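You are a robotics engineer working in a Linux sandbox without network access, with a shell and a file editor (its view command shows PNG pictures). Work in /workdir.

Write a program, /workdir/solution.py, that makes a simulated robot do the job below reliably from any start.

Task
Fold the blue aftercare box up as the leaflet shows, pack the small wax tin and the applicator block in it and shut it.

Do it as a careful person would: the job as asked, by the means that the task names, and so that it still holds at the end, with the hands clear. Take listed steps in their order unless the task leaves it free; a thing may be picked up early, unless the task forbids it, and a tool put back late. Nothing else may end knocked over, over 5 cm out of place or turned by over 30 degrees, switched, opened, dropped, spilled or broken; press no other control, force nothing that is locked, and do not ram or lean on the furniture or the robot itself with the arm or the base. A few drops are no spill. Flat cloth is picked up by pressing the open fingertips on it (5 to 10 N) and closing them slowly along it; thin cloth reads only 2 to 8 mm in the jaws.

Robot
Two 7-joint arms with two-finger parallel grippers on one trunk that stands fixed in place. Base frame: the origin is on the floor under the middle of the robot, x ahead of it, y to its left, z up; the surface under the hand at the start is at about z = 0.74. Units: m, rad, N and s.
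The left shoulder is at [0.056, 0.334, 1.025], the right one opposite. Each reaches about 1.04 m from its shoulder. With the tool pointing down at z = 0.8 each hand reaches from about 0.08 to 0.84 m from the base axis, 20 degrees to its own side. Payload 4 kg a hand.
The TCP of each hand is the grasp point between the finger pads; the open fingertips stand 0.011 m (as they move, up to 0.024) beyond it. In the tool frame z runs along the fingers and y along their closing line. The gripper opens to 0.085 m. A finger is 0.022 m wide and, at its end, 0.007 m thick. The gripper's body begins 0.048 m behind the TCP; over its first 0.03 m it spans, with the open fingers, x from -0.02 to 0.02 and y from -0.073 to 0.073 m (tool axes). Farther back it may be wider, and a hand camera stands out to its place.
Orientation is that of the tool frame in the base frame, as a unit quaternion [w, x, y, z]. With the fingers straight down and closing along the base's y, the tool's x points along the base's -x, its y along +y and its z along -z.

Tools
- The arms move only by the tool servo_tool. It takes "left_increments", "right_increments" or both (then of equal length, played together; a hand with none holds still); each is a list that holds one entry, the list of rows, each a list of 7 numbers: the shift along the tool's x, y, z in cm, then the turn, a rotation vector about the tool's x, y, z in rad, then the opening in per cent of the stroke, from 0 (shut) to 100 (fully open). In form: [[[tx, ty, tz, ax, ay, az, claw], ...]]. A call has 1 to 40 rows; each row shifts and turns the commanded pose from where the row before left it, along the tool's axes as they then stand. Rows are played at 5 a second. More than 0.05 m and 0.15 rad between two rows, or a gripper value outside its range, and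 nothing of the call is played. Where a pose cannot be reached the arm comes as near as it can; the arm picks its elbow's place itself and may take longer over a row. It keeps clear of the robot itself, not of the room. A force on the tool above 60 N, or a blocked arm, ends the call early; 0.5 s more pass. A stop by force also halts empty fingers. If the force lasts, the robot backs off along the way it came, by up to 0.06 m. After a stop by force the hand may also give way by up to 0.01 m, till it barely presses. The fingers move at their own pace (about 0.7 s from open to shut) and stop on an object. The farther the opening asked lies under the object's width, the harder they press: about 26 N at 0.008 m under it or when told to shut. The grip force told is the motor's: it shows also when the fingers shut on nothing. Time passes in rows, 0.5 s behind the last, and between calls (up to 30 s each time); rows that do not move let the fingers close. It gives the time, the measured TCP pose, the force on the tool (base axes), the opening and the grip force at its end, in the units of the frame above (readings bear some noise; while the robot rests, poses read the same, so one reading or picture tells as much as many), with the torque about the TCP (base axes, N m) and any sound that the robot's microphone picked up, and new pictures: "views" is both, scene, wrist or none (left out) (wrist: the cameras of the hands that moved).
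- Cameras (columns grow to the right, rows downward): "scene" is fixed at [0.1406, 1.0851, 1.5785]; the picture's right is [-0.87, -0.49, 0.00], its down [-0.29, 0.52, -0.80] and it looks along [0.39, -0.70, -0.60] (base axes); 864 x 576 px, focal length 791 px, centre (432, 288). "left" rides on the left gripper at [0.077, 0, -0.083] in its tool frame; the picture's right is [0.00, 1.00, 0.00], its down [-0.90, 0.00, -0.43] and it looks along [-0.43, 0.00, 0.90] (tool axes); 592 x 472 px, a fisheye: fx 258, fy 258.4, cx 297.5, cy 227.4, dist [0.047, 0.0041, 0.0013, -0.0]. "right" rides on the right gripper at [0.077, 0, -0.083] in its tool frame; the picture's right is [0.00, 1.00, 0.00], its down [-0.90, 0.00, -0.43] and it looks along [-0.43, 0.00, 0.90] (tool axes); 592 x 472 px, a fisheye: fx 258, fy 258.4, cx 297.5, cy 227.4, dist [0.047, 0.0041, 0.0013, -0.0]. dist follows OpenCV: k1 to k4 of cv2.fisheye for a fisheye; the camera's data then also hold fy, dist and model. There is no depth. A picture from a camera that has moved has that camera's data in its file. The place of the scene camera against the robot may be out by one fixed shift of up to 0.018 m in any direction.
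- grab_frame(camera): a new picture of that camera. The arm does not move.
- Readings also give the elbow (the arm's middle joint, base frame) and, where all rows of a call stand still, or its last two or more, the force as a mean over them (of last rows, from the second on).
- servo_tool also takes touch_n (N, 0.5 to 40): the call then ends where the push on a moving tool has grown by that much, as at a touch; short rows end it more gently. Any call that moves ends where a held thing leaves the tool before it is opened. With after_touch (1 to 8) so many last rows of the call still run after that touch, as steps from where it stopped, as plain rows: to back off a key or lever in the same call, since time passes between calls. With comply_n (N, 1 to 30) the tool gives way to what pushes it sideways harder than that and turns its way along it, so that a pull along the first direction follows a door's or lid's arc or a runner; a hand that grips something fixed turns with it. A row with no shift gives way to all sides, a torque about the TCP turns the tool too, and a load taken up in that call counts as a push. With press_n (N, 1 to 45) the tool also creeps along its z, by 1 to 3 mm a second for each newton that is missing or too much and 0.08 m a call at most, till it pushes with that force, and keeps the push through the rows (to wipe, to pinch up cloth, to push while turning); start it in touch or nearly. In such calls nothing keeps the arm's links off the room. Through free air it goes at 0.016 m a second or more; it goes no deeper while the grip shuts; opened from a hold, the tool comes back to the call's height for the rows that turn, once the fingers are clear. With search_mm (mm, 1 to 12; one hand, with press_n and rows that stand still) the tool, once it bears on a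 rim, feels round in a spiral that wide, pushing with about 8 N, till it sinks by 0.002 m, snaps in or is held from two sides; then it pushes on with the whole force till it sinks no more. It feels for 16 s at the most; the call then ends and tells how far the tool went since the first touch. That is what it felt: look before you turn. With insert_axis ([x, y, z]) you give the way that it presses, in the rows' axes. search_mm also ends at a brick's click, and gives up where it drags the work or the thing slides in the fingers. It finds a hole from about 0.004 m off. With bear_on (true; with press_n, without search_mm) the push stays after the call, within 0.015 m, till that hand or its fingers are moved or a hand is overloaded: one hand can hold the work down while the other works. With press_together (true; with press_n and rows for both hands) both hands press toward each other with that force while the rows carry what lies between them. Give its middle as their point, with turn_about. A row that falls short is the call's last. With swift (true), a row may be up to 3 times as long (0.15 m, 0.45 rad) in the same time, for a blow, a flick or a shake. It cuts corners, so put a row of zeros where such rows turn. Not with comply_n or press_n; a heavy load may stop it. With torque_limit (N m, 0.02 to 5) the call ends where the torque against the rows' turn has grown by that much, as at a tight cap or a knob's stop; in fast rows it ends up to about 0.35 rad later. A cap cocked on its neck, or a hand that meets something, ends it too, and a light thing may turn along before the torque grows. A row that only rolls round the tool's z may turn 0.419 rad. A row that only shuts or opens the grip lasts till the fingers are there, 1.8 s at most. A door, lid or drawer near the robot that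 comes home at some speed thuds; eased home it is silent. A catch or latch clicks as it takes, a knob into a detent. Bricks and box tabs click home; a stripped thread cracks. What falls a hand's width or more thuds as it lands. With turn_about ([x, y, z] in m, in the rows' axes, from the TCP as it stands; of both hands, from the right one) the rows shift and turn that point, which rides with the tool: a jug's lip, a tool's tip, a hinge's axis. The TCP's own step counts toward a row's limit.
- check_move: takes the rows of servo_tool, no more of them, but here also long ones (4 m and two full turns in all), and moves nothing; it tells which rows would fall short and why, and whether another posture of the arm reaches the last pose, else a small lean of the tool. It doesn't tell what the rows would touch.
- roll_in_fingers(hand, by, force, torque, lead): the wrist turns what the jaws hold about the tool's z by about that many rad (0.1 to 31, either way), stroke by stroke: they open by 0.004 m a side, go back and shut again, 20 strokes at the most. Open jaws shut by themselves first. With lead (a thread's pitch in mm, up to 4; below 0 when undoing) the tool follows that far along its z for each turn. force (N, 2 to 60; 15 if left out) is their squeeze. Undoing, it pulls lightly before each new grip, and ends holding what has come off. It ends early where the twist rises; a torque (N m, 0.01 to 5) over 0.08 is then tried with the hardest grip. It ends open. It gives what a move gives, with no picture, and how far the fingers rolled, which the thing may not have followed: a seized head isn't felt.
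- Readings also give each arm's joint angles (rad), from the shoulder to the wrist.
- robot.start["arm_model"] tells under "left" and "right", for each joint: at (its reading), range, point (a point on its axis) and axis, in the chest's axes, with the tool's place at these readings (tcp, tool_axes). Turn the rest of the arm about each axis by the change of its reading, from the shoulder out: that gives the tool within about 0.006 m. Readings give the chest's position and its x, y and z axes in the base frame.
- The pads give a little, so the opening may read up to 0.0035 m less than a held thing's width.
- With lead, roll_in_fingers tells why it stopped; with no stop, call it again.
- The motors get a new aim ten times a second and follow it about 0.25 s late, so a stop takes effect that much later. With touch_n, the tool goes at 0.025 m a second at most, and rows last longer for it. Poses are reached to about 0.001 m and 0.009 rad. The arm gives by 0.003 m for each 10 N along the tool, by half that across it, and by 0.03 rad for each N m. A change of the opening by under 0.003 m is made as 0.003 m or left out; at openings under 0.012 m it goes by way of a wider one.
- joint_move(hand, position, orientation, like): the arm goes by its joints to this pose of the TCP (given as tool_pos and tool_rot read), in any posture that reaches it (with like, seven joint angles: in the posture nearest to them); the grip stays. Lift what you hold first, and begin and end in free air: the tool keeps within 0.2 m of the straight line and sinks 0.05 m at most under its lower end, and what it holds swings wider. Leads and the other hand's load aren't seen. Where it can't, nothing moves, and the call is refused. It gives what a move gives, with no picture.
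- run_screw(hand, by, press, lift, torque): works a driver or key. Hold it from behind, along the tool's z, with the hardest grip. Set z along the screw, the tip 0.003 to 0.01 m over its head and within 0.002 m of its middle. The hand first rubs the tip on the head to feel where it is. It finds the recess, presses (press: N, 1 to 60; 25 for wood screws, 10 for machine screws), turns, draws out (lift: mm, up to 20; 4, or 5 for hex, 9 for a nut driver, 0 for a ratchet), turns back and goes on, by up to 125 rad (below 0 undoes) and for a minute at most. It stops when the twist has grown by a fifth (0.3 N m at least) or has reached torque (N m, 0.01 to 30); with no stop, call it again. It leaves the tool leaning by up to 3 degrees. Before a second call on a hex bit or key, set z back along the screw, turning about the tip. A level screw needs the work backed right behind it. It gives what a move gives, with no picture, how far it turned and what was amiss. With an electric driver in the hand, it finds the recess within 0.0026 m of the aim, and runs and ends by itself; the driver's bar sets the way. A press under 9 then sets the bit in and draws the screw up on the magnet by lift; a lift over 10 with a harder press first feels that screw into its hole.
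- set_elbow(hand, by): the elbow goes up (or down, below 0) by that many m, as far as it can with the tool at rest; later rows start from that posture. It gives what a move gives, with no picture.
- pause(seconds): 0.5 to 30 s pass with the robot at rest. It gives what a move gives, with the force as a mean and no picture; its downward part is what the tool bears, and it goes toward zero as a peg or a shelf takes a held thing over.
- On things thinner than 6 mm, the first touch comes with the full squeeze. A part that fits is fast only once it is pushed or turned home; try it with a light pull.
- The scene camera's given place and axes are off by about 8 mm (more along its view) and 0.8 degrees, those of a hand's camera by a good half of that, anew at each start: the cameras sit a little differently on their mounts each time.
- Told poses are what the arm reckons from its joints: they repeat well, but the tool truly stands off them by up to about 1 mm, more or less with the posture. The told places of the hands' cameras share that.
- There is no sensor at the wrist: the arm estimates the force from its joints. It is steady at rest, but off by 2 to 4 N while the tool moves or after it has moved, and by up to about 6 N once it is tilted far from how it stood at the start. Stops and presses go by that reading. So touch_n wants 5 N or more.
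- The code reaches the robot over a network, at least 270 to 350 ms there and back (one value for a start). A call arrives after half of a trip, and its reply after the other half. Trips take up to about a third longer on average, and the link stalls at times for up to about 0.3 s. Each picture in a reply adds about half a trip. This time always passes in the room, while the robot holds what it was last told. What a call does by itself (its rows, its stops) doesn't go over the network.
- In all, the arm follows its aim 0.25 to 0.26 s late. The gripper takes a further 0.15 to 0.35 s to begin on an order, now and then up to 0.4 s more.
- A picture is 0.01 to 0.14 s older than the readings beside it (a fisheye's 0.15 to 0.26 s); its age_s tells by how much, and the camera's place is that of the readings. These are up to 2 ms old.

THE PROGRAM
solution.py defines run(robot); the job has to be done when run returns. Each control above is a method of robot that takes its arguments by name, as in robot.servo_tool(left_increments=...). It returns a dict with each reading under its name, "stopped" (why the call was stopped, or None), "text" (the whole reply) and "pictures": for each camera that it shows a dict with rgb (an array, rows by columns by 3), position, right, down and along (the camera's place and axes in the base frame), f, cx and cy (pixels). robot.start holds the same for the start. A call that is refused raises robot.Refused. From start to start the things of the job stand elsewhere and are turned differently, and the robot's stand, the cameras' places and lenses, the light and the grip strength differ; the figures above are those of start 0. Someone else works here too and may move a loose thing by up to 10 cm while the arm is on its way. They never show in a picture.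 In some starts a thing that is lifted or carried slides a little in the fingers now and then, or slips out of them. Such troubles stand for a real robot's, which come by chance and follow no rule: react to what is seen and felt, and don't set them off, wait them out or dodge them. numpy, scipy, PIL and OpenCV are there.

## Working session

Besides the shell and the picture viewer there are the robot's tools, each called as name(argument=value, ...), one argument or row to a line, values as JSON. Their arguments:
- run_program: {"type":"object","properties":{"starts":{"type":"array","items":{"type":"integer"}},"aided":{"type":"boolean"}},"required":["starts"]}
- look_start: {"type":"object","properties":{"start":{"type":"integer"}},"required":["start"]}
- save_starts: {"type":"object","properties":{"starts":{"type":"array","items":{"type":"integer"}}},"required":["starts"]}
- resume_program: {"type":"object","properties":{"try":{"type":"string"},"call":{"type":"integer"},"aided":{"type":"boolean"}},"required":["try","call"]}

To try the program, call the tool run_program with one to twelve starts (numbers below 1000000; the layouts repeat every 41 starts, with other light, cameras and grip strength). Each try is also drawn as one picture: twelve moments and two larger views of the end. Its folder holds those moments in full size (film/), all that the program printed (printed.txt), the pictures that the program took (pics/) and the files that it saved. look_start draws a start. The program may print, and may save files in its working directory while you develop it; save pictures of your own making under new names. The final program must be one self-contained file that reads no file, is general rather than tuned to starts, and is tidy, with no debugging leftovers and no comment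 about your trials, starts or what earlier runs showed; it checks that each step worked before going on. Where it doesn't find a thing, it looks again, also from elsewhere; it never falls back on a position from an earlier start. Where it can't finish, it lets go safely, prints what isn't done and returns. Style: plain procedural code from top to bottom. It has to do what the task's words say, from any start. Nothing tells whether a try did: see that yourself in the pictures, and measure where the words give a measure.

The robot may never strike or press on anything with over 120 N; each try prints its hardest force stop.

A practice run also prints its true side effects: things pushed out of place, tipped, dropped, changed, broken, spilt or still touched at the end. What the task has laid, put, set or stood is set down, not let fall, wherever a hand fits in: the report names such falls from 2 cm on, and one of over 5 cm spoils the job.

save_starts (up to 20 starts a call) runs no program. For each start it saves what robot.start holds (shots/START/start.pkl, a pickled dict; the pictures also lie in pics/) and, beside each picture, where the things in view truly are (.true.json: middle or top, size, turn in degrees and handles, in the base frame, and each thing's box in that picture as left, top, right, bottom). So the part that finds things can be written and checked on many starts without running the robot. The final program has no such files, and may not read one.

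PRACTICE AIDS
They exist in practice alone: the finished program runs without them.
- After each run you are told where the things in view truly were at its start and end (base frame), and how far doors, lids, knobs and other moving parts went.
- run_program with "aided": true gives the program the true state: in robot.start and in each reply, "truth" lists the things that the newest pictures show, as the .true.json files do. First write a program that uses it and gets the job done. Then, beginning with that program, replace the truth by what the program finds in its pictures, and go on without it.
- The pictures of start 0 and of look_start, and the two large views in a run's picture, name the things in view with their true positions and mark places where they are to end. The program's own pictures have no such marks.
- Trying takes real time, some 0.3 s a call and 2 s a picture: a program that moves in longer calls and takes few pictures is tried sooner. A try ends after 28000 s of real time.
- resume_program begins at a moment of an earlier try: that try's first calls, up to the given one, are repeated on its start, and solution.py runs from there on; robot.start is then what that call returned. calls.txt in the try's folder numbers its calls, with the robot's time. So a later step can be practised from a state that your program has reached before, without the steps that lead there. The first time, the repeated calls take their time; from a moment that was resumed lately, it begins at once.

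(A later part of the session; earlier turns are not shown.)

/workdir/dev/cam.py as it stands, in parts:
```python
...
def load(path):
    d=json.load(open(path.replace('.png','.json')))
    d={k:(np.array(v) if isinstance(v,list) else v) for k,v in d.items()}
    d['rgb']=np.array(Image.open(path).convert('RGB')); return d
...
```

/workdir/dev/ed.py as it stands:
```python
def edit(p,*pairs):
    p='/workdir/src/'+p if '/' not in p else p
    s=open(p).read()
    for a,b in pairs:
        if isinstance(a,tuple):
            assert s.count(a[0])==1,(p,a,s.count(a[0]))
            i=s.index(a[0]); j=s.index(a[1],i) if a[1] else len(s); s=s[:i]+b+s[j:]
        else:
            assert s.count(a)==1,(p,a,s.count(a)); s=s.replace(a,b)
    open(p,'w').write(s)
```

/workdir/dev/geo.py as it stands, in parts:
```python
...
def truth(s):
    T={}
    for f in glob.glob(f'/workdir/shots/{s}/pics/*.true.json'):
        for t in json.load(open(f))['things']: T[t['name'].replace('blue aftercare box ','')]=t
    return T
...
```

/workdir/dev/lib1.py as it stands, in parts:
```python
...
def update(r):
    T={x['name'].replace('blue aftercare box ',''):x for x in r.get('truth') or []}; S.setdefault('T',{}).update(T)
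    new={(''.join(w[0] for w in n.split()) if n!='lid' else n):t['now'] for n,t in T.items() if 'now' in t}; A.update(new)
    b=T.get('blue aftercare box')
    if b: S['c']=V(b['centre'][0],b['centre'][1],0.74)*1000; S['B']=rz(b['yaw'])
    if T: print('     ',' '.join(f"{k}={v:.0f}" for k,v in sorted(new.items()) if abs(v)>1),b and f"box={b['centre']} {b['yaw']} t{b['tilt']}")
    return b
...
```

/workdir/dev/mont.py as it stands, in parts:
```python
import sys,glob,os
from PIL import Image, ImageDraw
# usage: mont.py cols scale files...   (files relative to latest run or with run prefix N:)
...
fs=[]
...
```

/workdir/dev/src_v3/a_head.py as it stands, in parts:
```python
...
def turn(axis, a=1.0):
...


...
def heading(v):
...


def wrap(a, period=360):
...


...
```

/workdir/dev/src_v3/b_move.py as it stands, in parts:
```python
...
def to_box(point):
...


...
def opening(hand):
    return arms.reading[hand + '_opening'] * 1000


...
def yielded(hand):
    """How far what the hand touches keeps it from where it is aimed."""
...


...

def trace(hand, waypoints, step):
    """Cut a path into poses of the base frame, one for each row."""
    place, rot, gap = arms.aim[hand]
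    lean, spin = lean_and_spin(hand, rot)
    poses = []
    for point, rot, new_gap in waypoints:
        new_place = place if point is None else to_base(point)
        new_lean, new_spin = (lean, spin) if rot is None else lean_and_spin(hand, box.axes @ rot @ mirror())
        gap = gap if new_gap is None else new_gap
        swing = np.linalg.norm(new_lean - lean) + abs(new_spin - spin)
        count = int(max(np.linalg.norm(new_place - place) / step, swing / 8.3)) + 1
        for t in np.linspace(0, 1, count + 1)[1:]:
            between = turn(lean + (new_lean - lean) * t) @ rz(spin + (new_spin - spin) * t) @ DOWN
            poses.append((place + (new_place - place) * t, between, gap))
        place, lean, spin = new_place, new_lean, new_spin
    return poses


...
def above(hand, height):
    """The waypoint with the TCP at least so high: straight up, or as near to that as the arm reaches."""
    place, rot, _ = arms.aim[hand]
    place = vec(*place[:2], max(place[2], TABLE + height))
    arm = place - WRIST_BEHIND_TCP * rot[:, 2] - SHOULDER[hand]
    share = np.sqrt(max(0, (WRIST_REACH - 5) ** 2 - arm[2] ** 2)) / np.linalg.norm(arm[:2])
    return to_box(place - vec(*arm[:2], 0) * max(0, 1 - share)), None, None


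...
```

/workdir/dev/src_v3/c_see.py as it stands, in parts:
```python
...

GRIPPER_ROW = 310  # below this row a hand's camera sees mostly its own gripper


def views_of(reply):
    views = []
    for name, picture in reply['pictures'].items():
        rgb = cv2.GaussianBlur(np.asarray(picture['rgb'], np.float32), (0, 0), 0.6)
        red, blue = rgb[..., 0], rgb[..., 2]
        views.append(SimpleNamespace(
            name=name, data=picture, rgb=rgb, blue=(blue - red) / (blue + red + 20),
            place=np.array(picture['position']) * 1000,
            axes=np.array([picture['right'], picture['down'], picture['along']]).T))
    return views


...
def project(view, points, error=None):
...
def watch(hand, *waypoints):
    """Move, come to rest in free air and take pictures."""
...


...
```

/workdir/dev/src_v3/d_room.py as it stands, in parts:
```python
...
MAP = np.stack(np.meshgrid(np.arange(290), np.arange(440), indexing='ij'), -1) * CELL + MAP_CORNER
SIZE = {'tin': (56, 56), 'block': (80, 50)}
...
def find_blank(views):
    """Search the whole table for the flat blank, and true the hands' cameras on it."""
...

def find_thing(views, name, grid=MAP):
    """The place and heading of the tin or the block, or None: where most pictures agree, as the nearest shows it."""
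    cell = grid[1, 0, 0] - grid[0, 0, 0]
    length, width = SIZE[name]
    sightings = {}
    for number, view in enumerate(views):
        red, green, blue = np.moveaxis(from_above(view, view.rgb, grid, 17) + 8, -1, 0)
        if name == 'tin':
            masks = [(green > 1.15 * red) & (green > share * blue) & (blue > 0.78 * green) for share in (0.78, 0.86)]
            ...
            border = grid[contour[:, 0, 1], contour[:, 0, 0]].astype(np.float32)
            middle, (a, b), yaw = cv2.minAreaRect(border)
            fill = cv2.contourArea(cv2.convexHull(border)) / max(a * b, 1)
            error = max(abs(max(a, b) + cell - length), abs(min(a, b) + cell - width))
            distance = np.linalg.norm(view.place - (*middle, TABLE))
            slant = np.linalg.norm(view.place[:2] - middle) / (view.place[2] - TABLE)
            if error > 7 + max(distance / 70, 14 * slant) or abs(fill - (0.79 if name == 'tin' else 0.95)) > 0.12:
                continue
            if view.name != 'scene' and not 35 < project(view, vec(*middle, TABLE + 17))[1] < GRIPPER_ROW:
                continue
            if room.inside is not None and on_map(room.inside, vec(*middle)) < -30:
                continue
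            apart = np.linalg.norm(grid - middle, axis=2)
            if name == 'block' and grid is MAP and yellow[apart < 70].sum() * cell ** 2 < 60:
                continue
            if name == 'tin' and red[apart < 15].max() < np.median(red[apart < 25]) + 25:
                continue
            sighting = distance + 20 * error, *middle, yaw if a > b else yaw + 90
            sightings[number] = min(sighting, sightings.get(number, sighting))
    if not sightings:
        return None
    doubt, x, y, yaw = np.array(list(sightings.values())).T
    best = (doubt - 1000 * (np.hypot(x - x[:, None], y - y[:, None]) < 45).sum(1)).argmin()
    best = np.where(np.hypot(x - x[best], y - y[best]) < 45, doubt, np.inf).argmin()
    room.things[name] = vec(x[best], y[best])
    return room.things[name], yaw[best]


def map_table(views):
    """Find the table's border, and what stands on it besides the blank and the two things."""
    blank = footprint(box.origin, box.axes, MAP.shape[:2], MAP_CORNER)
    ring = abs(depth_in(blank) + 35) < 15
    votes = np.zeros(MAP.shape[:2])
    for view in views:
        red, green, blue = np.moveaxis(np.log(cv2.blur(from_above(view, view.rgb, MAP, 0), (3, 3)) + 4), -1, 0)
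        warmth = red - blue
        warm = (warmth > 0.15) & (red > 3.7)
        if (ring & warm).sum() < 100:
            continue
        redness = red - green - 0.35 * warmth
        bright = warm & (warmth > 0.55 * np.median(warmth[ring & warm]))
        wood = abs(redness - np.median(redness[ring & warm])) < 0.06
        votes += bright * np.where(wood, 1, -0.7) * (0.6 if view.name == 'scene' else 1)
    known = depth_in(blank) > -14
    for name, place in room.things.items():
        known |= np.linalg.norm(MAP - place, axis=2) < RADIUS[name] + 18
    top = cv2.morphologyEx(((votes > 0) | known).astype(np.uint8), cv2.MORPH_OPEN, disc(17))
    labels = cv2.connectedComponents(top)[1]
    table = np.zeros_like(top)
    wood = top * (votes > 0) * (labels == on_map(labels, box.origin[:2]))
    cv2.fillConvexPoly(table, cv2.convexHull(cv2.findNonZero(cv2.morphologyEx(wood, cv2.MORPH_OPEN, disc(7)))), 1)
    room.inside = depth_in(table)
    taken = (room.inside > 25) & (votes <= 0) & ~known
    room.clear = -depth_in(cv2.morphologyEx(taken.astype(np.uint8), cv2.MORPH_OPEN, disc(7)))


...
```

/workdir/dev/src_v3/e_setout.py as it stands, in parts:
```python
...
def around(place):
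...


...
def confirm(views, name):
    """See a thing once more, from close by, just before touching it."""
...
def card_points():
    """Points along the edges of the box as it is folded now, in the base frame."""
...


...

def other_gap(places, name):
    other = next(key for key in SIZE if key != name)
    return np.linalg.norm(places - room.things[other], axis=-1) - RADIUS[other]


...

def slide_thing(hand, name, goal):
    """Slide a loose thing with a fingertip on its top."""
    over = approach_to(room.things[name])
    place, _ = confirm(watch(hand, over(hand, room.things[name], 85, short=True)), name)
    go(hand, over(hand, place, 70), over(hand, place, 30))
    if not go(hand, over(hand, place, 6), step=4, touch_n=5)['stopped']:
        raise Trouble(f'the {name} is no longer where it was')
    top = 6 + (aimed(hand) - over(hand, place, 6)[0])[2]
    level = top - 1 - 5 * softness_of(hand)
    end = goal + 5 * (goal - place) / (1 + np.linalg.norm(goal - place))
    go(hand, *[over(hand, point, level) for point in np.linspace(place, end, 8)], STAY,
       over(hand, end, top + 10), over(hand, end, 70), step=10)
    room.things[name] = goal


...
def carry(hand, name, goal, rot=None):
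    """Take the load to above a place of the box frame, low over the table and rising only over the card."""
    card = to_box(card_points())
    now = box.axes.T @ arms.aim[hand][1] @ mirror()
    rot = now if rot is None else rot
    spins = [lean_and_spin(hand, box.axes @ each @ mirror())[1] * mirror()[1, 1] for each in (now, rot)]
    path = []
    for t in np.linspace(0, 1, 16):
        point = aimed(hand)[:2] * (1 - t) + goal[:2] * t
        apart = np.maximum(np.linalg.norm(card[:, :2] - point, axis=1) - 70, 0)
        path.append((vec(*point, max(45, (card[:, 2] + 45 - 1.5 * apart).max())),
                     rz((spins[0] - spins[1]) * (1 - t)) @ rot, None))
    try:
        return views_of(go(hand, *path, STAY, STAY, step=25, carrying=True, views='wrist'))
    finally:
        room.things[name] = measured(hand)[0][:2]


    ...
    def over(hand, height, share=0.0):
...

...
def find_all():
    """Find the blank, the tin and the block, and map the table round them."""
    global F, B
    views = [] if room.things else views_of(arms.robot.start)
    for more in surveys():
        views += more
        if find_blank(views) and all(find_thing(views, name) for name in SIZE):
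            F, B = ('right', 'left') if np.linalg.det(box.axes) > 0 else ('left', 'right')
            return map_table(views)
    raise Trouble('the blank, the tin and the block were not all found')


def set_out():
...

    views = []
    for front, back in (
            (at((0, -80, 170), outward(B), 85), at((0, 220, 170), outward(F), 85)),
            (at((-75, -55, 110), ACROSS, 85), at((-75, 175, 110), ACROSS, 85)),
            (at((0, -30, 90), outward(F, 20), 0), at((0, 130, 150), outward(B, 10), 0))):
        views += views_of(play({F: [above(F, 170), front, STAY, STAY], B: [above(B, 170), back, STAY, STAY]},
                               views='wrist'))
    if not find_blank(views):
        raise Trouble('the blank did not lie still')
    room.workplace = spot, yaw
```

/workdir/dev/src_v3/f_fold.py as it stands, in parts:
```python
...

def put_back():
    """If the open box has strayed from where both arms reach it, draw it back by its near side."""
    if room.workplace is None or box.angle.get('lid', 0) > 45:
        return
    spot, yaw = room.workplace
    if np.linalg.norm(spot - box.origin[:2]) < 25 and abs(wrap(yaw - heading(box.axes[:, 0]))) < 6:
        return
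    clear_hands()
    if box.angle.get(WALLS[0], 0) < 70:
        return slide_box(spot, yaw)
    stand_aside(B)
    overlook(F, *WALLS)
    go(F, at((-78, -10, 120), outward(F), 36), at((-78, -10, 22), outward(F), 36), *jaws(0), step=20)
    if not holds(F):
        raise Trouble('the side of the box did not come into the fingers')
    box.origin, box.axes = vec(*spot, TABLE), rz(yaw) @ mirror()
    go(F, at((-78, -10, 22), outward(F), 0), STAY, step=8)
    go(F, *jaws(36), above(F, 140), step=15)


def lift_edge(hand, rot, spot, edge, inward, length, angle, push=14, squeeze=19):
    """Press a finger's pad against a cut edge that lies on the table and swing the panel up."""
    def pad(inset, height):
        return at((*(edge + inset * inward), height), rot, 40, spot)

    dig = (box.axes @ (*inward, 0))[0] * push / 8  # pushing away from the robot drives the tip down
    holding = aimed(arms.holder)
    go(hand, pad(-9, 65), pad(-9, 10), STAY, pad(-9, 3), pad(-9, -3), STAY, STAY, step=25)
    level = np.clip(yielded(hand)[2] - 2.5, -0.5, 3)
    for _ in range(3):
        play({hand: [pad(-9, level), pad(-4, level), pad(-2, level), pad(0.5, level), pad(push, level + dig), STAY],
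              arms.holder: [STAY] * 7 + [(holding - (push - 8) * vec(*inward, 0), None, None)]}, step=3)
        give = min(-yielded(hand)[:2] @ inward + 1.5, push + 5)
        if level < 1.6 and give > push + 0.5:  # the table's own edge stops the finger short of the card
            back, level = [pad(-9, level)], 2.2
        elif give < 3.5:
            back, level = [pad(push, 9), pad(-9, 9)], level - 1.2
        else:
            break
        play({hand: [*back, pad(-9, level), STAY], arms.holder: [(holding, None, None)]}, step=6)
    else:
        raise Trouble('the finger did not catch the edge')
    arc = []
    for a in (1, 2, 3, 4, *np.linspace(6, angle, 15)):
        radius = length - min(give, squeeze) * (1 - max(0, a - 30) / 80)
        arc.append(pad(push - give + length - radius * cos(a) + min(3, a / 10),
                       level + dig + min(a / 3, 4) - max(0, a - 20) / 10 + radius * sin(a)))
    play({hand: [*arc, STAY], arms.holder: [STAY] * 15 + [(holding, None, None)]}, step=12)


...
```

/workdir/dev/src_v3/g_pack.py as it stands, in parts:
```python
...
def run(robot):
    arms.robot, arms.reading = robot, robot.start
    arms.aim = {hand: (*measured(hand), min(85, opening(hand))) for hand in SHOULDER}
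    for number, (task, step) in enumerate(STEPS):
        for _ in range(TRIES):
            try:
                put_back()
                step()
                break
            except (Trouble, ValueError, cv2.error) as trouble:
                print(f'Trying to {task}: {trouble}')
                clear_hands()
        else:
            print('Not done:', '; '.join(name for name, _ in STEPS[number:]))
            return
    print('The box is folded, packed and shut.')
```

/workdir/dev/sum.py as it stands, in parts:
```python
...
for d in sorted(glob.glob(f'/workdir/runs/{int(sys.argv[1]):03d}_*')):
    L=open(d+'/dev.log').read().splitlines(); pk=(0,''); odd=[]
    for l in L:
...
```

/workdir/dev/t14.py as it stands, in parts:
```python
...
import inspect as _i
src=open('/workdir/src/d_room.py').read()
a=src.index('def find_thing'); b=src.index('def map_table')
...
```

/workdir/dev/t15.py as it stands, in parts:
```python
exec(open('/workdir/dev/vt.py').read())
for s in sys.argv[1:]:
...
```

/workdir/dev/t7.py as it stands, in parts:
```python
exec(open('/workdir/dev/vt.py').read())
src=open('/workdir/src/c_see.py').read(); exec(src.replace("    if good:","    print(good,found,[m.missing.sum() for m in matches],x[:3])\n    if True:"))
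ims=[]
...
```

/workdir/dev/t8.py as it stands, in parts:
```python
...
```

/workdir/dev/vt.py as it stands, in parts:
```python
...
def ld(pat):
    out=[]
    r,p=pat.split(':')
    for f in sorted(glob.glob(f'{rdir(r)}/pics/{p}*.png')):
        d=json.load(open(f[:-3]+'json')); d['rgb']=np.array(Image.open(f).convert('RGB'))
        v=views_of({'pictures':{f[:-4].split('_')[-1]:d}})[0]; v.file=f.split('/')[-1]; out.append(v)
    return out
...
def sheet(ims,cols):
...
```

```bash
cd /workdir && cat > /tmp/e.py <<'EOF'
exec(open('dev/ed.py').read())
edit('b_move.py',
('''def trace(hand, waypoints, step):
    """Cut a path into poses of the base frame, one for each row."""
''','''def within_reach(hand, place, pointing, spare):
    """The place itself or, where the arm is too short for it, the nearest one toward the shoulder."""
    arm = place - WRIST_BEHIND_TCP * pointing - SHOULDER[hand]
    share = np.sqrt(max(0, (WRIST_REACH - spare) ** 2 - arm[2] ** 2)) / np.linalg.norm(arm[:2])
    return place - vec(*arm[:2], 0) * max(0, 1 - share)


def trace(hand, waypoints, step):
    """Cut a path into poses of the base frame, one for each row; high in the air it keeps within reach."""
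'''),
('''        gap = gap if new_gap is None else new_gap
''','''        if point is not None and new_place[2] > TABLE + 170:
            new_place = within_reach(hand, new_place, -turn(new_lean)[:, 2], 15)
        gap = gap if new_gap is None else new_gap
'''),
('''    place = vec(*place[:2], max(place[2], TABLE + height))
    arm = place - WRIST_BEHIND_TCP * rot[:, 2] - SHOULDER[hand]
    share = np.sqrt(max(0, (WRIST_REACH - 5) ** 2 - arm[2] ** 2)) / np.linalg.norm(arm[:2])
    return to_box(place - vec(*arm[:2], 0) * max(0, 1 - share)), None, None
''','''    return to_box(within_reach(hand, vec(*place[:2], max(place[2], TABLE + height)), rot[:, 2], 5)), None, None
'''))
edit('c_see.py',
('''GRIPPER_ROW = 310  # below this row a hand's camera sees mostly its own gripper
''','''GRIPPER_ROW = 310  # below this row a hand's camera sees mostly its own gripper
FINGERTIP_ROW = 262
'''),
('''            place=np.array(picture['position']) * 1000,
''','''            gap=reply.get(name + '_opening', 0) * 1000, place=np.array(picture['position']) * 1000,
'''))
edit('d_room.py',
('''def find_thing(views''','''def past_fingers(view, point):
    """Whether a point shows in the part of a picture that the camera's own gripper leaves free."""
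    column, row = project(view, point)
    between = abs(column - view.data['cx']) < view.gap - 15
    return view.name == 'scene' or 35 < row < (GRIPPER_ROW if between else FINGERTIP_ROW + 0.4 * view.gap)


def find_thing(views'''),
('''            if view.name != 'scene' and not 35 < project(view, vec(*middle, TABLE + 17))[1] < GRIPPER_ROW:
''','''            if not past_fingers(view, vec(*middle, TABLE + 17)):
'''),
('''            sighting = distance + 20 * error, *middle, yaw if a > b else yaw + 90
''','''            strayed = 0 if grid is MAP else apart[len(grid) // 2, len(grid) // 2]
            sighting = distance + 20 * error + strayed, *middle, yaw if a > b else yaw + 90
'''))
edit('f_fold.py',
('def put_back():','def put_back(slack):'),
('''< 25 and abs(wrap(yaw - heading(box.axes[:, 0]))) < 6:''','''< slack and abs(wrap(yaw - heading(box.axes[:, 0]))) < slack / 4:'''),
('np.clip(yielded(hand)[2] - 2.5, -0.5, 3)','np.clip(yielded(hand)[2] - 2.5, 1.4, 3)'),
('[pad(-9, level)], 2.2','[pad(-9, level)], 2.4'))
edit('g_pack.py',
('''        for _ in range(TRIES):
            try:
                put_back()
''','''        slack = 25
        for _ in range(TRIES):
            try:
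                put_back(slack)
'''),
('''                print(f'Trying to {task}: {trouble}')
''','''                print(f'Trying to {task}: {trouble}')
                slack = 8 if 'out of reach' in str(trouble) else 25
'''))
EOF
python3 /tmp/e.py && cat > dev/t16.py <<'EOF'
exec(open('/workdir/dev/vt.py').read())
import os
src=open('/workdir/src/d_room.py').read()
a=src.index('def find_thing'); b=src.index('def map_table')
exec(src[a:b].replace("            sighting = dist","            C.append((middle,error,project(view, vec(*middle, TABLE + 17))))\n            sighting = dist"))
n=0
for f in sorted(glob.glob('runs/*/find_*.pkl')):
    d=pickle.load(open(f,'rb')); call=int(f[-7:-4])
    line=[l for l in open(os.path.dirname(f)+'/dev.log') if l.startswith(f'{call} ')]
    g=re.search(r' o([\d.]+)/',line[0]) if line else None
    if not g: continue
    mount.update(d['mount']); C=[]
    vs=[views_of({'pictures':{k:p},k+'_opening':float(g[1])/1000})[0] for k,p in d['views']]
    r=find_thing(vs,d['name'],around(d['at'])); n+=1
    t=d['T'] and np.array(d['T']['centre'][:2])*1000
    o=d['r']
    if (r is None)!=(o is None) or r is not None and np.linalg.norm(r[0]-o[0])>2.5: print('DIFF',f,d['name'],g[1],o and o[0],r and r[0],t)
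    if t is not None:
        bad=[(np.round(c[0]),round(c[1]),c[2].round()) for c in C if np.linalg.norm(c[0]-t)>30]
        if bad: print('FALSE',f,d['name'],g[1],t,bad[:2])
print(n)
EOF
time python3 dev/t16.py
```

```text
FALSE runs/089_start36/find_022.pkl block 85.2 [531.  61.] [(array([398.,  10.]), 15, array([407., 292.])), (array([398.,  10.]), 15, array([407., 292.]))]
DIFF runs/102_start626/find_233.pkl block 0.0 [641.9 527.2] None [660. 543.]
DIFF runs/102_start626/find_241.pkl block 0.0 [377.5 543. ] [609.7 577. ] [608. 578.]
DIFF runs/102_start626/find_243.pkl block 0.0 [274.2 473.6] None [608. 578.]
FALSE runs/102_start727/find_191.pkl tin 85.2 [ 681. -165.] [(array([528., -12.]), 22, array([102., 265.]))]
601
real	0m24.191s
user	0m20.303s
sys	0m2.681s
```

```bash
cd /workdir && sed -i 's/FINGERTIP_ROW + 0.4 \* view.gap/FINGERTIP_ROW + 0.2 * view.gap/' src/d_room.py && python3 dev/t16.py; python3 dev/t8.py; dev/l 102.626 "^23[0-9] " 30 170; python3 dev/mont.py 3 0.6 102.626:find_none 2>/dev/null; python3 - <<'EOF'
exec(open('/workdir/dev/vt.py').read())
ims=[]
for f in ['102_start626/find_233','102_start626/find_241','102_start727/find_191']:
    d=pickle.load(open(f'runs/{f}.pkl','rb')); ims.append(np.ascontiguousarray(d['views'][0][1]['rgb']))
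sheet(ims,3)
EOF
```

```text
DIFF runs/102_start626/find_233.pkl block 0.0 [641.9 527.2] None [660. 543.]
DIFF runs/102_start626/find_241.pkl block 0.0 [377.5 543. ] [609.7 577. ] [608. 578.]
DIFF runs/102_start626/find_243.pkl block 0.0 [274.2 473.6] None [608. 578.]
FALSE runs/102_start727/find_191.pkl tin 85.2 [ 681. -165.] [(array([528., -12.]), 22, array([102., 265.]))]
601
0 |1  tin [146.4 297.5]|2 |3  block None|4 |5 |6 |7 |8  tin [-241.7  171.4]|9 |10 |11 |12 |13  block [ 107.4 -140.2]|14  block None|15 |16  block None|17 |18  block [ 1. 28.]|19 |20 |21 |22 |23  block [-14.5   3.6]|24 |25 |26  tin [ -9. -15.]|27  block [-22.7 -10.5]|28 |29 (True, array([-1. , -8.3]), 0)|30 |31 |32 |33 (True, array([-5.7, -7.2]), 0) block None|34 (True, array([-7.8, -1.1]), 0)|35 |36 |37 |38 |39 (True, array([-0.3, -7.3]), -1) tin [ -5. -17.]|40 (True, array([-7.3, -7.4]), -1)|1.1252760887145996
/workdir/runs/102_start626
230 850s look_at_box<pack F[-112.2 -537.4 320.2] e[-0.1 -0.5 0] f[0 -1 1] o83.2/0 B[216.8 302.5 260.4] e[0 -0.2 -0.2] f[-1 -2 0] o0.0/25 
231 856s look_at_box<pack F[1.3 -112.8 166.4] e[1.3 -0.2 1.7] f[0 0 -1] o70.5/0 B[-69.9 150.4 241.3] e[0.1 0.4 0.3] f[-1 -1 2] o85.3/0 
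 T box[-0.3 1.1 1.] 0.1d t0
 SEE box[-0.3 0.8 1.] 0.1d t0 back 30/-99 lid 11/11
232 864s stand_aside<hand_for F[-228.4 -683.5 275.8] e[0.9 -0.1 -1.3] f[1 -1 0] o60.5/0 
233 867s hover_over<pack B[167.1 289.3 231.3] e[0.3 0.3 -0.1] f[-2 0 1] o0.0/35 
 T box[-0.3 0.8 1.] 0.1d t0
 SEE block [641.9 527.2] (array([-18.1, -15.8]), -84, 0.749, 0)
234 869s stand_aside<hand_for F[-229.6 -684.1 275.6] e[-0.3 -0.7 -1.5] f[0 -1 0] o60.5/0 
235 871s hover_over<pack B[57.4 256.5 231] e[0.1 -0.5 -0.4] f[-2 -1 1] o0.0/35 
 T box[-0.3 0.8 1.] 0.1d t0
 SEE block [661.3 543.6] (array([1.3, 0.6]), 0, 0.749, 0)
236 874s slide_thing<take B[66.7 268.2 110.8] e[-1.1 -0.3 -0.6] f[-2 0 1] o0.0/34 
 T back=16.1 lid=11.9 flap=61.4 box[-4.3 -18. 1.] -0.9d t0
 SEE block [661. 541.9] (array([1. , -1.1]), 0, 0.749, 0)
237 876s slide_thing<take B[151.2 291.4 56.6] e[-0.3 0.1 0.2] f[-2 0 1] o0.0/35 
238 878s slide_thing<take B[151.6 291.5 44.7] e[0.1 0.2 12.3] f[-2 -1 3] o0.0/33 TOUCH 6
239 885s slide_thing<take B[-0.4 376.6 96.5] e[0.2 0.3 0.2] f[-1 -1 0] o0.0/35 
240 886s stand_aside<hand_for F[-229.5 -684.1 275.7] e[-0.2 -0.7 -1.4] f[0 -2 0] o60.5/0 
241 888s hover_over<take B[-53.4 342.2 231.6] e[0.1 0.5 0.2] f[-1 0 1] o0.0/35 
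 T back=19.3 flap=49.3 box[-4.3 -19. 1.] -1.9d t0
 SEE block [377.5 543.] (array([-230.5, -35.]), 72, 0.749, 0)
242 890s stand_aside<hand_for F[-229.5 -684 275.7] e[-0.2 -0.6 -1.4] f[0 -2 -1] o60.5/0 
243 892s hover_over<take B[-140.9 301.4 230.1] e[-0.2 0 -0.2] f[-2 -1 1] o0.0/35 
 T box[-4.3 -19. 1.] -1.9d t0
 SEE block [274.2 473.6] (array([-333.8, -104.4]), -73, 0.749, 0)
244 893s stand_aside<hand_for F[-229.5 -684.1 275.7] e[-0.2 -0.7 -1.4] f[0 -2 -1] o60.5/0 
245 896s hover_over<take B[-247.2 237.6 229.8] e[0.1 0.2 -0.5] f[-2 -1 1] o0.0/34 
 T box[-4.3 -19. 1.] -1.9d t0
 SEE block None None
```

View /workdir/dev/m.png

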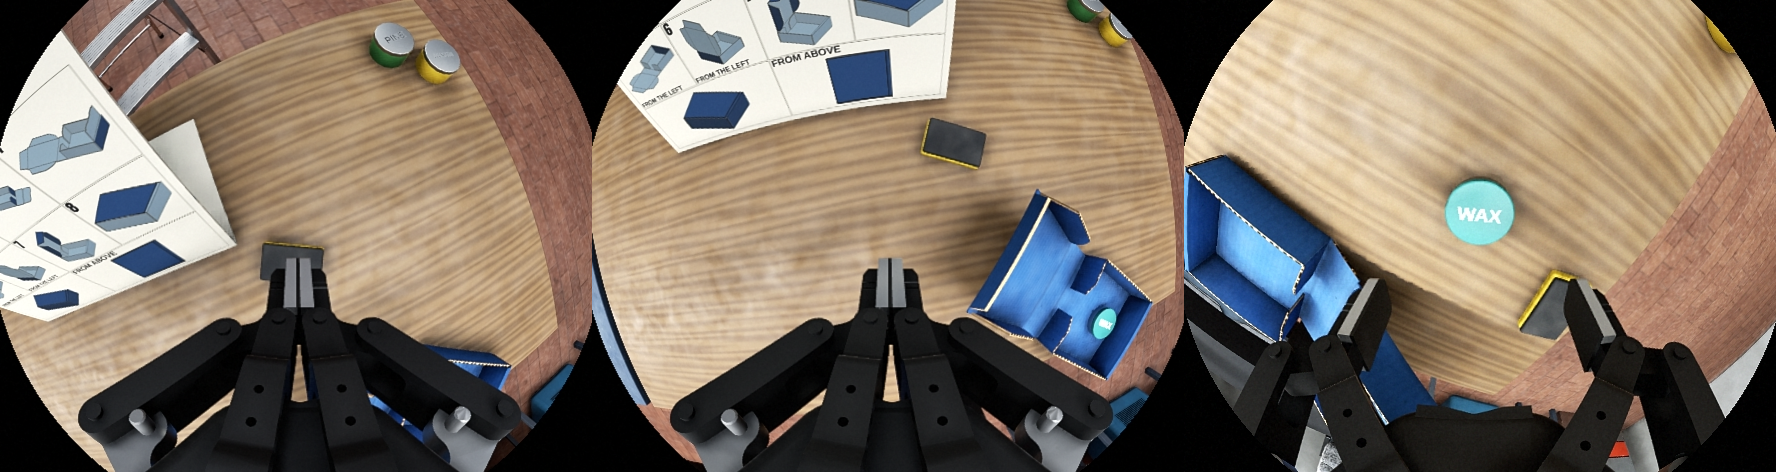

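```bash
cd /workdir && cat > /tmp/e.py <<'EOF'
exec(open('dev/ed.py').read())
import glob
f=[x.split('/')[-1] for x in glob.glob('src/*.py') if 'def slide_thing' in open(x).read()][0]
edit(f,
('''def other_gap(''','''def safe_height(point):
    """How high the hand has to be over this place of the box frame to pass the card."""
    card = to_box(card_points())
    apart = np.maximum(np.linalg.norm(card[:, :2] - point[:2], axis=1) - 70, 0)
    return max(45, (card[:, 2] + 45 - 1.5 * apart).max())


def other_gap('''),
('''    place, _ = confirm(watch(hand, over(hand, room.things[name], 85, short=True)), name)
''','''    height = np.clip(safe_height(over(hand, room.things[name], 85, short=True)[0]), 85, 205)
    place, _ = confirm(watch(hand, over(hand, room.things[name], height, short=True)), name)
'''),
('''    go(hand, over(hand, place, 70), over(hand, place, 30))
''','''    go(hand, over(hand, place, height - 15), over(hand, place, 30))
'''),
('''    card = to_box(card_points())
    now = ''','''    now = '''),
('''        apart = np.maximum(np.linalg.norm(card[:, :2] - point, axis=1) - 70, 0)
        path.append((vec(*point, max(45, (card[:, 2] + 45 - 1.5 * apart).max())),
                     rz((spins[0] - spins[1]) * (1 - t)) @ rot, None))
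''','''        path.append((vec(*point, safe_height(point)), rz((spins[0] - spins[1]) * (1 - t)) @ rot, None))
'''))
EOF
python3 /tmp/e.py; sed -i "s/v=views_of({'pictures':{f\[:-4\].split('_')\[-1\]:d}})\[0\]/v=views_of({'pictures':{f[:-4].split('_')[-1]:d},'left_opening':.085,'right_opening':.085})[0]/" dev/vt.py; cat > dev/t17.py <<'EOF'
exec(open('/workdir/dev/vt.py').read())
sys.path.insert(0,'dev'); from geo import truth,pose
for d in sorted(glob.glob('runs/*')):
    r,s=d[5:].split('_start'); s=int(s)
    sc=sorted(glob.glob(d+'/pics/*_scene.png'))
    if int(r)<84 or len(sc)<2 or int(sc[1].split('/')[-1][:3])>6: continue
    k0=f'{r}.{s}'; views=ld(f'{k0}:000')+ld(f'{k0}:'+sc[1].split('/')[-1][:3])
    for k in mount: mount[k]=np.zeros(6)
    room.things={}; room.inside=None; box.angle={}
    T=truth(s%41); o=k0+('' if find_blank(views) else ' NOBLANK')
    for n,k in(('small wax tin','tin'),('applicator block','block')):
        x=find_thing(views,k); tc=np.array(T[n]['centre'][:2])*1000
        if x is None or np.abs(x[0]-tc).max()>12: o+=f" {k} {None if x is None else x[0]-tc}"
    print(o,end='|')
EOF
time python3 dev/t17.py
```

```text
084.13|085.0|085.17|085.18|085.27|085.36|085.5|088.10|088.11 block [12.3  6.8]|088.17|088.30|088.36|088.5|089.10|089.11 block [12.3  6.8]|089.30|089.36|089.5|089.8|094.1|094.10|094.12|094.2|094.3|094.4|094.6|094.7|094.8|094.9|095.138|095.180|095.224|095.266|095.308|095.350|095.392|095.434|095.476|095.96|099.26|099.28|099.29|099.31|099.32|099.33|099.34|099.35|099.37|099.39|099.40|102.1011|102.626 block [ 6.5 13.9]|102.673|102.727|102.776|102.794|102.843|102.861|102.907|102.961|103.2010|103.2011|103.2012|103.2013|103.2015|103.2016|103.2017|103.2018|103.2019|103.2020 block [-550. -185.]|
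real	1m57.562s
user	1m53.038s
sys	0m1.812s
```

```bash
cd /workdir && cat > /tmp/e.py <<'EOF'
exec(open('dev/ed.py').read())
edit('e_setout.py',
('''        if find_blank(views) and all(find_thing(views, name) for name in SIZE):
''','''        if not find_blank(views):
            continue
        map_table(views)
        if all(find_thing(views, name) for name in SIZE):
'''))
EOF
python3 /tmp/e.py; cat > dev/t14.py <<'EOF'
exec(open('/workdir/dev/vt.py').read())
src=open('/workdir/src/d_room.py').read()
a=src.index('def find_thing'); b=src.index('def map_table')
exec(src[a:b].replace("            sighting = dist","            print(number,view.name,np.round(middle),round(error),round(distance),project(view, vec(*middle, TABLE + 17)))\n            sighting = dist"))
for k0 in ('103.2020','102.626','089.11'):
  views=ld(f'{k0}:000')+ld(f'{k0}:00[34]'); room.inside=None; room.things={}
  for k in mount: mount[k]=np.zeros(6)
  find_blank(views); print(find_thing(views,'block')); room.things={}; map_table(views); print('=>',find_thing(views,'block'))
  if k0=='103.2020': sheet([cv2.resize(np.ascontiguousarray(v.data['rgb']),(500,390)) for v in views],3)
EOF
python3 dev/t14.py | uniq
```

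```text
2 scene [964. 514.] 32 1493 [367.1 135.6]
2 scene [744. 576.] 6 1294 [342.3 190. ]
2 scene [200. 382.] 21 885 [533.  395.4]
2 scene [978. 514.] 16 1506 [366.5 132.7]
2 scene [744. 575.] 5 1294 [342.6 189.9]
2 scene [199. 381.] 21 884 [534.1 395.9]
2 scene [978. 514.] 16 1506 [366.5 132.7]
2 scene [744. 575.] 5 1294 [342.6 189.9]
2 scene [199. 381.] 21 884 [534.1 395.9]
2 scene [964. 514.] 32 1493 [367.1 135.6]
2 scene [744. 576.] 6 1294 [342.3 190. ]
2 scene [978. 514.] 16 1506 [366.5 132.7]
2 scene [744. 575.] 5 1294 [342.6 189.9]
2 scene [978. 514.] 16 1506 [366.5 132.7]
2 scene [744. 575.] 5 1294 [342.6 189.9]
2 scene [964. 514.] 32 1493 [367.1 135.6]
2 scene [744. 576.] 6 1294 [342.3 190. ]
2 scene [978. 514.] 16 1506 [366.5 132.7]
2 scene [744. 575.] 5 1294 [342.6 189.9]
2 scene [978. 514.] 16 1506 [366.5 132.7]
2 scene [744. 575.] 5 1294 [342.6 189.9]
2 scene [964. 514.] 32 1493 [367.1 135.6]
2 scene [744. 576.] 6 1294 [342.3 190. ]
2 scene [978. 514.] 16 1506 [366.5 132.7]
2 scene [744. 575.] 5 1294 [342.6 189.9]
2 scene [978. 514.] 16 1506 [366.5 132.7]
2 scene [744. 575.] 5 1294 [342.6 189.9]
5 scene [966. 514.] 32 1495 [367.  135.2]
5 scene [743. 576.] 6 1294 [342.3 190.1]
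5 scene [200. 382.] 21 885 [533.  395.4]
5 scene [978. 514.] 16 1506 [366.5 132.7]
5 scene [743. 575.] 5 1294 [342.6 190. ]
5 scene [199. 381.] 21 884 [534.1 395.9]
5 scene [978. 514.] 16 1506 [366.5 132.7]
5 scene [743. 575.] 5 1294 [342.6 190. ]
5 scene [199. 381.] 21 884 [534.1 395.9]
5 scene [966. 514.] 32 1495 [367.  135.2]
5 scene [743. 576.] 6 1294 [342.3 190.1]
5 scene [978. 514.] 16 1506 [366.5 132.7]
5 scene [743. 575.] 5 1294 [342.6 190. ]
5 scene [978. 514.] 16 1506 [366.5 132.7]
5 scene [743. 575.] 5 1294 [342.6 190. ]
5 scene [966. 514.] 32 1495 [367.  135.2]
5 scene [743. 576.] 6 1294 [342.3 190.1]
5 scene [978. 514.] 16 1506 [366.5 132.7]
5 scene [743. 575.] 5 1294 [342.6 190. ]
5 scene [978. 514.] 16 1506 [366.5 132.7]
5 scene [743. 575.] 5 1294 [342.6 190. ]
5 scene [966. 514.] 32 1495 [367.  135.2]
5 scene [743. 576.] 6 1294 [342.3 190. ]
5 scene [978. 514.] 16 1506 [366.5 132.7]
5 scene [743. 575.] 5 1294 [342.6 190. ]
5 scene [978. 514.] 16 1506 [366.5 132.7]
5 scene [743. 575.] 5 1294 [342.6 190. ]
(array([199., 381.]), np.float64(45.0))
2 scene [964. 514.] 32 1493 [367.1 135.6]
2 scene [744. 576.] 6 1294 [342.3 190. ]
2 scene [200. 382.] 21 885 [533.  395.4]
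2 scene [978. 514.] 16 1506 [366.5 132.7]
2 scene [744. 575.] 5 1294 [342.6 189.9]
2 scene [978. 514.] 16 1506 [366.5 132.7]
2 scene [744. 575.] 5 1294 [342.6 189.9]
2 scene [964. 514.] 32 1493 [367.1 135.6]
2 scene [744. 576.] 6 1294 [342.3 190. ]
2 scene [978. 514.] 16 1506 [366.5 132.7]
2 scene [744. 575.] 5 1294 [342.6 189.9]
2 scene [978. 514.] 16 1506 [366.5 132.7]
2 scene [744. 575.] 5 1294 [342.6 189.9]
2 scene [964. 514.] 32 1493 [367.1 135.6]
2 scene [744. 576.] 6 1294 [342.3 190. ]
2 scene [978. 514.] 16 1506 [366.5 132.7]
2 scene [744. 575.] 5 1294 [342.6 189.9]
2 scene [978. 514.] 16 1506 [366.5 132.7]
2 scene [744. 575.] 5 1294 [342.6 189.9]
2 scene [964. 514.] 32 1493 [367.1 135.6]
2 scene [744. 576.] 6 1294 [342.3 190. ]
2 scene [978. 514.] 16 1506 [366.5 132.7]
2 scene [744. 575.] 5 1294 [342.6 189.9]
2 scene [978. 514.] 16 1506 [366.5 132.7]
2 scene [744. 575.] 5 1294 [342.6 189.9]
5 scene [966. 514.] 32 1495 [367.  135.2]
5 scene [743. 576.] 6 1294 [342.3 190.1]
5 scene [200. 382.] 21 885 [533.  395.4]
5 scene [978. 514.] 16 1506 [366.5 132.7]
5 scene [743. 575.] 5 1294 [342.6 190. ]
5 scene [978. 514.] 16 1506 [366.5 132.7]
5 scene [743. 575.] 5 1294 [342.6 190. ]
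5 scene [966. 514.] 32 1495 [367.  135.2]
5 scene [743. 576.] 6 1294 [342.3 190.1]
5 scene [978. 514.] 16 1506 [366.5 132.7]
5 scene [743. 575.] 5 1294 [342.6 190. ]
5 scene [978. 514.] 16 1506 [366.5 132.7]
5 scene [743. 575.] 5 1294 [342.6 190. ]
5 scene [966. 514.] 32 1495 [367.  135.2]
5 scene [743. 576.] 6 1294 [342.3 190.1]
5 scene [978. 514.] 16 1506 [366.5 132.7]
5 scene [743. 575.] 5 1294 [342.6 190. ]
5 scene [978. 514.] 16 1506 [366.5 132.7]
5 scene [743. 575.] 5 1294 [342.6 190. ]
5 scene [966. 514.] 32 1495 [367.  135.2]
5 scene [743. 576.] 6 1294 [342.3 190. ]
5 scene [978. 514.] 16 1506 [366.5 132.7]
5 scene [743. 575.] 5 1294 [342.6 190. ]
5 scene [978. 514.] 16 1506 [366.5 132.7]
5 scene [743. 575.] 5 1294 [342.6 190. ]
=> (array([200., 382.]), np.float64(45.0))
2 scene [754. 580.] 2 1596 [387.2 203.7]
2 scene [999. 526.] 22 1799 [380.5 133.8]
2 scene [756. 580.] 0 1597 [387.2 203.3]
2 scene [1001.  526.] 22 1800 [380.3 133.4]
2 scene [756. 580.] 0 1597 [387.2 203.3]
2 scene [754. 580.] 2 1596 [387.2 203.7]
2 scene [999. 526.] 22 1799 [380.5 133.8]
2 scene [756. 580.] 0 1597 [387.2 203.3]
2 scene [1001.  526.] 22 1800 [380.3 133.4]
2 scene [756. 580.] 0 1597 [387.2 203.3]
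2 scene [754. 580.] 2 1596 [387.2 203.7]
2 scene [999. 526.] 22 1799 [380.5 133.8]
2 scene [756. 580.] 0 1597 [387.2 203.3]
2 scene [1001.  526.] 22 1800 [380.3 133.4]
2 scene [756. 580.] 0 1597 [387.2 203.3]
2 scene [754. 580.] 2 1596 [387.2 203.7]
2 scene [999. 526.] 22 1799 [380.5 133.8]
2 scene [756. 580.] 0 1597 [387.2 203.3]
2 scene [1001.  526.] 22 1800 [380.3 133.4]
2 scene [756. 580.] 0 1597 [387.2 203.3]
5 scene [754. 580.] 2 1596 [387.2 203.7]
5 scene [999. 526.] 23 1799 [380.4 133.8]
5 scene [756. 580.] 0 1597 [387.2 203.3]
5 scene [1001.  526.] 22 1800 [380.3 133.4]
5 scene [756. 580.] 0 1597 [387.2 203.3]
5 scene [754. 580.] 2 1596 [387.2 203.7]
5 scene [999. 526.] 23 1799 [380.4 133.8]
5 scene [756. 580.] 0 1597 [387.2 203.3]
5 scene [1001.  526.] 22 1800 [380.3 133.4]
5 scene [756. 580.] 0 1597 [387.2 203.3]
5 scene [754. 580.] 2 1596 [387.2 203.7]
5 scene [999. 526.] 23 1799 [380.4 133.8]
5 scene [756. 580.] 0 1597 [387.2 203.3]
5 scene [1001.  526.] 22 1800 [380.3 133.4]
5 scene [756. 580.] 0 1597 [387.2 203.3]
5 scene [754. 580.] 2 1596 [387.2 203.7]
5 scene [999. 526.] 23 1799 [380.4 133.8]
5 scene [756. 580.] 0 1597 [387.2 203.3]
5 scene [1001.  526.] 22 1800 [380.3 133.4]
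5 scene [756. 580.] 0 1597 [387.2 203.3]
(array([755.5, 579.9]), np.float64(104.03624439239502))
2 scene [754. 580.] 2 1596 [387.2 203.7]
2 scene [999. 526.] 22 1799 [380.5 133.8]
2 scene [756. 580.] 0 1597 [387.2 203.3]
2 scene [1001.  526.] 22 1800 [380.3 133.4]
2 scene [756. 580.] 0 1597 [387.2 203.3]
2 scene [754. 580.] 2 1596 [387.2 203.7]
2 scene [999. 526.] 22 1799 [380.5 133.8]
2 scene [756. 580.] 0 1597 [387.2 203.3]
2 scene [1001.  526.] 22 1800 [380.3 133.4]
2 scene [756. 580.] 0 1597 [387.2 203.3]
2 scene [754. 580.] 2 1596 [387.2 203.7]
2 scene [999. 526.] 22 1799 [380.5 133.8]
2 scene [756. 580.] 0 1597 [387.2 203.3]
2 scene [1001.  526.] 22 1800 [380.3 133.4]
2 scene [756. 580.] 0 1597 [387.2 203.3]
2 scene [754. 580.] 2 1596 [387.2 203.7]
2 scene [999. 526.] 22 1799 [380.5 133.8]
2 scene [756. 580.] 0 1597 [387.2 203.3]
2 scene [1001.  526.] 22 1800 [380.3 133.4]
2 scene [756. 580.] 0 1597 [387.2 203.3]
5 scene [754. 580.] 2 1596 [387.2 203.7]
5 scene [999. 526.] 23 1799 [380.4 133.8]
5 scene [756. 580.] 0 1597 [387.2 203.3]
5 scene [1001.  526.] 22 1800 [380.3 133.4]
5 scene [756. 580.] 0 1597 [387.2 203.3]
5 scene [754. 580.] 2 1596 [387.2 203.7]
5 scene [999. 526.] 23 1799 [380.4 133.8]
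5 scene [756. 580.] 0 1597 [387.2 203.3]
5 scene [1001.  526.] 22 1800 [380.3 133.4]
5 scene [756. 580.] 0 1597 [387.2 203.3]
5 scene [754. 580.] 2 1596 [387.2 203.7]
5 scene [999. 526.] 23 1799 [380.4 133.8]
5 scene [756. 580.] 0 1597 [387.2 203.3]
5 scene [1001.  526.] 22 1800 [380.3 133.4]
5 scene [756. 580.] 0 1597 [387.2 203.3]
5 scene [754. 580.] 2 1596 [387.2 203.7]
5 scene [999. 526.] 23 1799 [380.4 133.8]
5 scene [756. 580.] 0 1597 [387.2 203.3]
5 scene [1001.  526.] 22 1800 [380.3 133.4]
5 scene [756. 580.] 0 1597 [387.2 203.3]
=> (array([755.5, 579.9]), np.float64(104.03624439239502))
2 scene [761. 573.] 1 1168 [654.7 315. ]
2 scene [762. 574.] 3 1169 [655.2 314.2]
2 scene [763. 574.] 3 1169 [655.7 314.1]
2 scene [761. 573.] 1 1168 [654.7 315. ]
2 scene [762. 574.] 3 1169 [655.2 314.2]
2 scene [763. 574.] 3 1169 [655.7 314.1]
2 scene [761. 573.] 1 1168 [654.7 315. ]
2 scene [762. 574.] 3 1169 [655.2 314.2]
2 scene [763. 574.] 3 1169 [655.7 314.1]
2 scene [762. 573.] 2 1168 [655.2 314.7]
2 scene [763. 575.] 2 1169 [655.4 313.9]
2 scene [762. 575.] 3 1169 [655.1 313.7]
5 scene [761. 573.] 1 1168 [654.7 315. ]
5 scene [762. 574.] 3 1169 [655.  314.3]
5 scene [762. 574.] 3 1169 [655.3 314. ]
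5 scene [761. 573.] 1 1168 [654.7 315. ]
5 scene [762. 574.] 3 1169 [655.  314.3]
5 scene [762. 574.] 3 1169 [655.3 314. ]
5 scene [761. 573.] 1 1168 [654.7 315. ]
5 scene [762. 574.] 3 1169 [655.  314.3]
5 scene [762. 574.] 3 1169 [655.3 314. ]
5 scene [762. 573.] 1 1168 [654.9 314.6]
5 scene [762. 575.] 2 1169 [655.2 313.9]
5 scene [763. 575.] 3 1170 [655.8 313.8]
(array([761.3, 572.8]), np.float64(104.03624439239502))
2 scene [761. 573.] 1 1168 [654.7 315. ]
2 scene [762. 574.] 3 1169 [655.2 314.2]
2 scene [763. 574.] 3 1169 [655.7 314.1]
2 scene [761. 573.] 1 1168 [654.7 315. ]
2 scene [762. 574.] 3 1169 [655.2 314.2]
2 scene [763. 574.] 3 1169 [655.7 314.1]
2 scene [761. 573.] 1 1168 [654.7 315. ]
2 scene [762. 574.] 3 1169 [655.2 314.2]
2 scene [763. 574.] 3 1169 [655.7 314.1]
2 scene [762. 573.] 2 1168 [655.2 314.7]
2 scene [763. 575.] 2 1169 [655.4 313.9]
2 scene [762. 575.] 3 1169 [655.1 313.7]
5 scene [761. 573.] 1 1168 [654.7 315. ]
5 scene [762. 574.] 3 1169 [655.  314.3]
5 scene [762. 574.] 3 1169 [655.3 314. ]
5 scene [761. 573.] 1 1168 [654.7 315. ]
5 scene [762. 574.] 3 1169 [655.  314.3]
5 scene [762. 574.] 3 1169 [655.3 314. ]
5 scene [761. 573.] 1 1168 [654.7 315. ]
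5 scene [762. 574.] 3 1169 [655.  314.3]
5 scene [762. 574.] 3 1169 [655.3 314. ]
5 scene [762. 573.] 1 1168 [654.9 314.6]
5 scene [762. 575.] 2 1169 [655.2 313.9]
5 scene [763. 575.] 3 1170 [655.8 313.8]
=> (array([761.3, 572.8]), np.float64(104.03624439239502))
```

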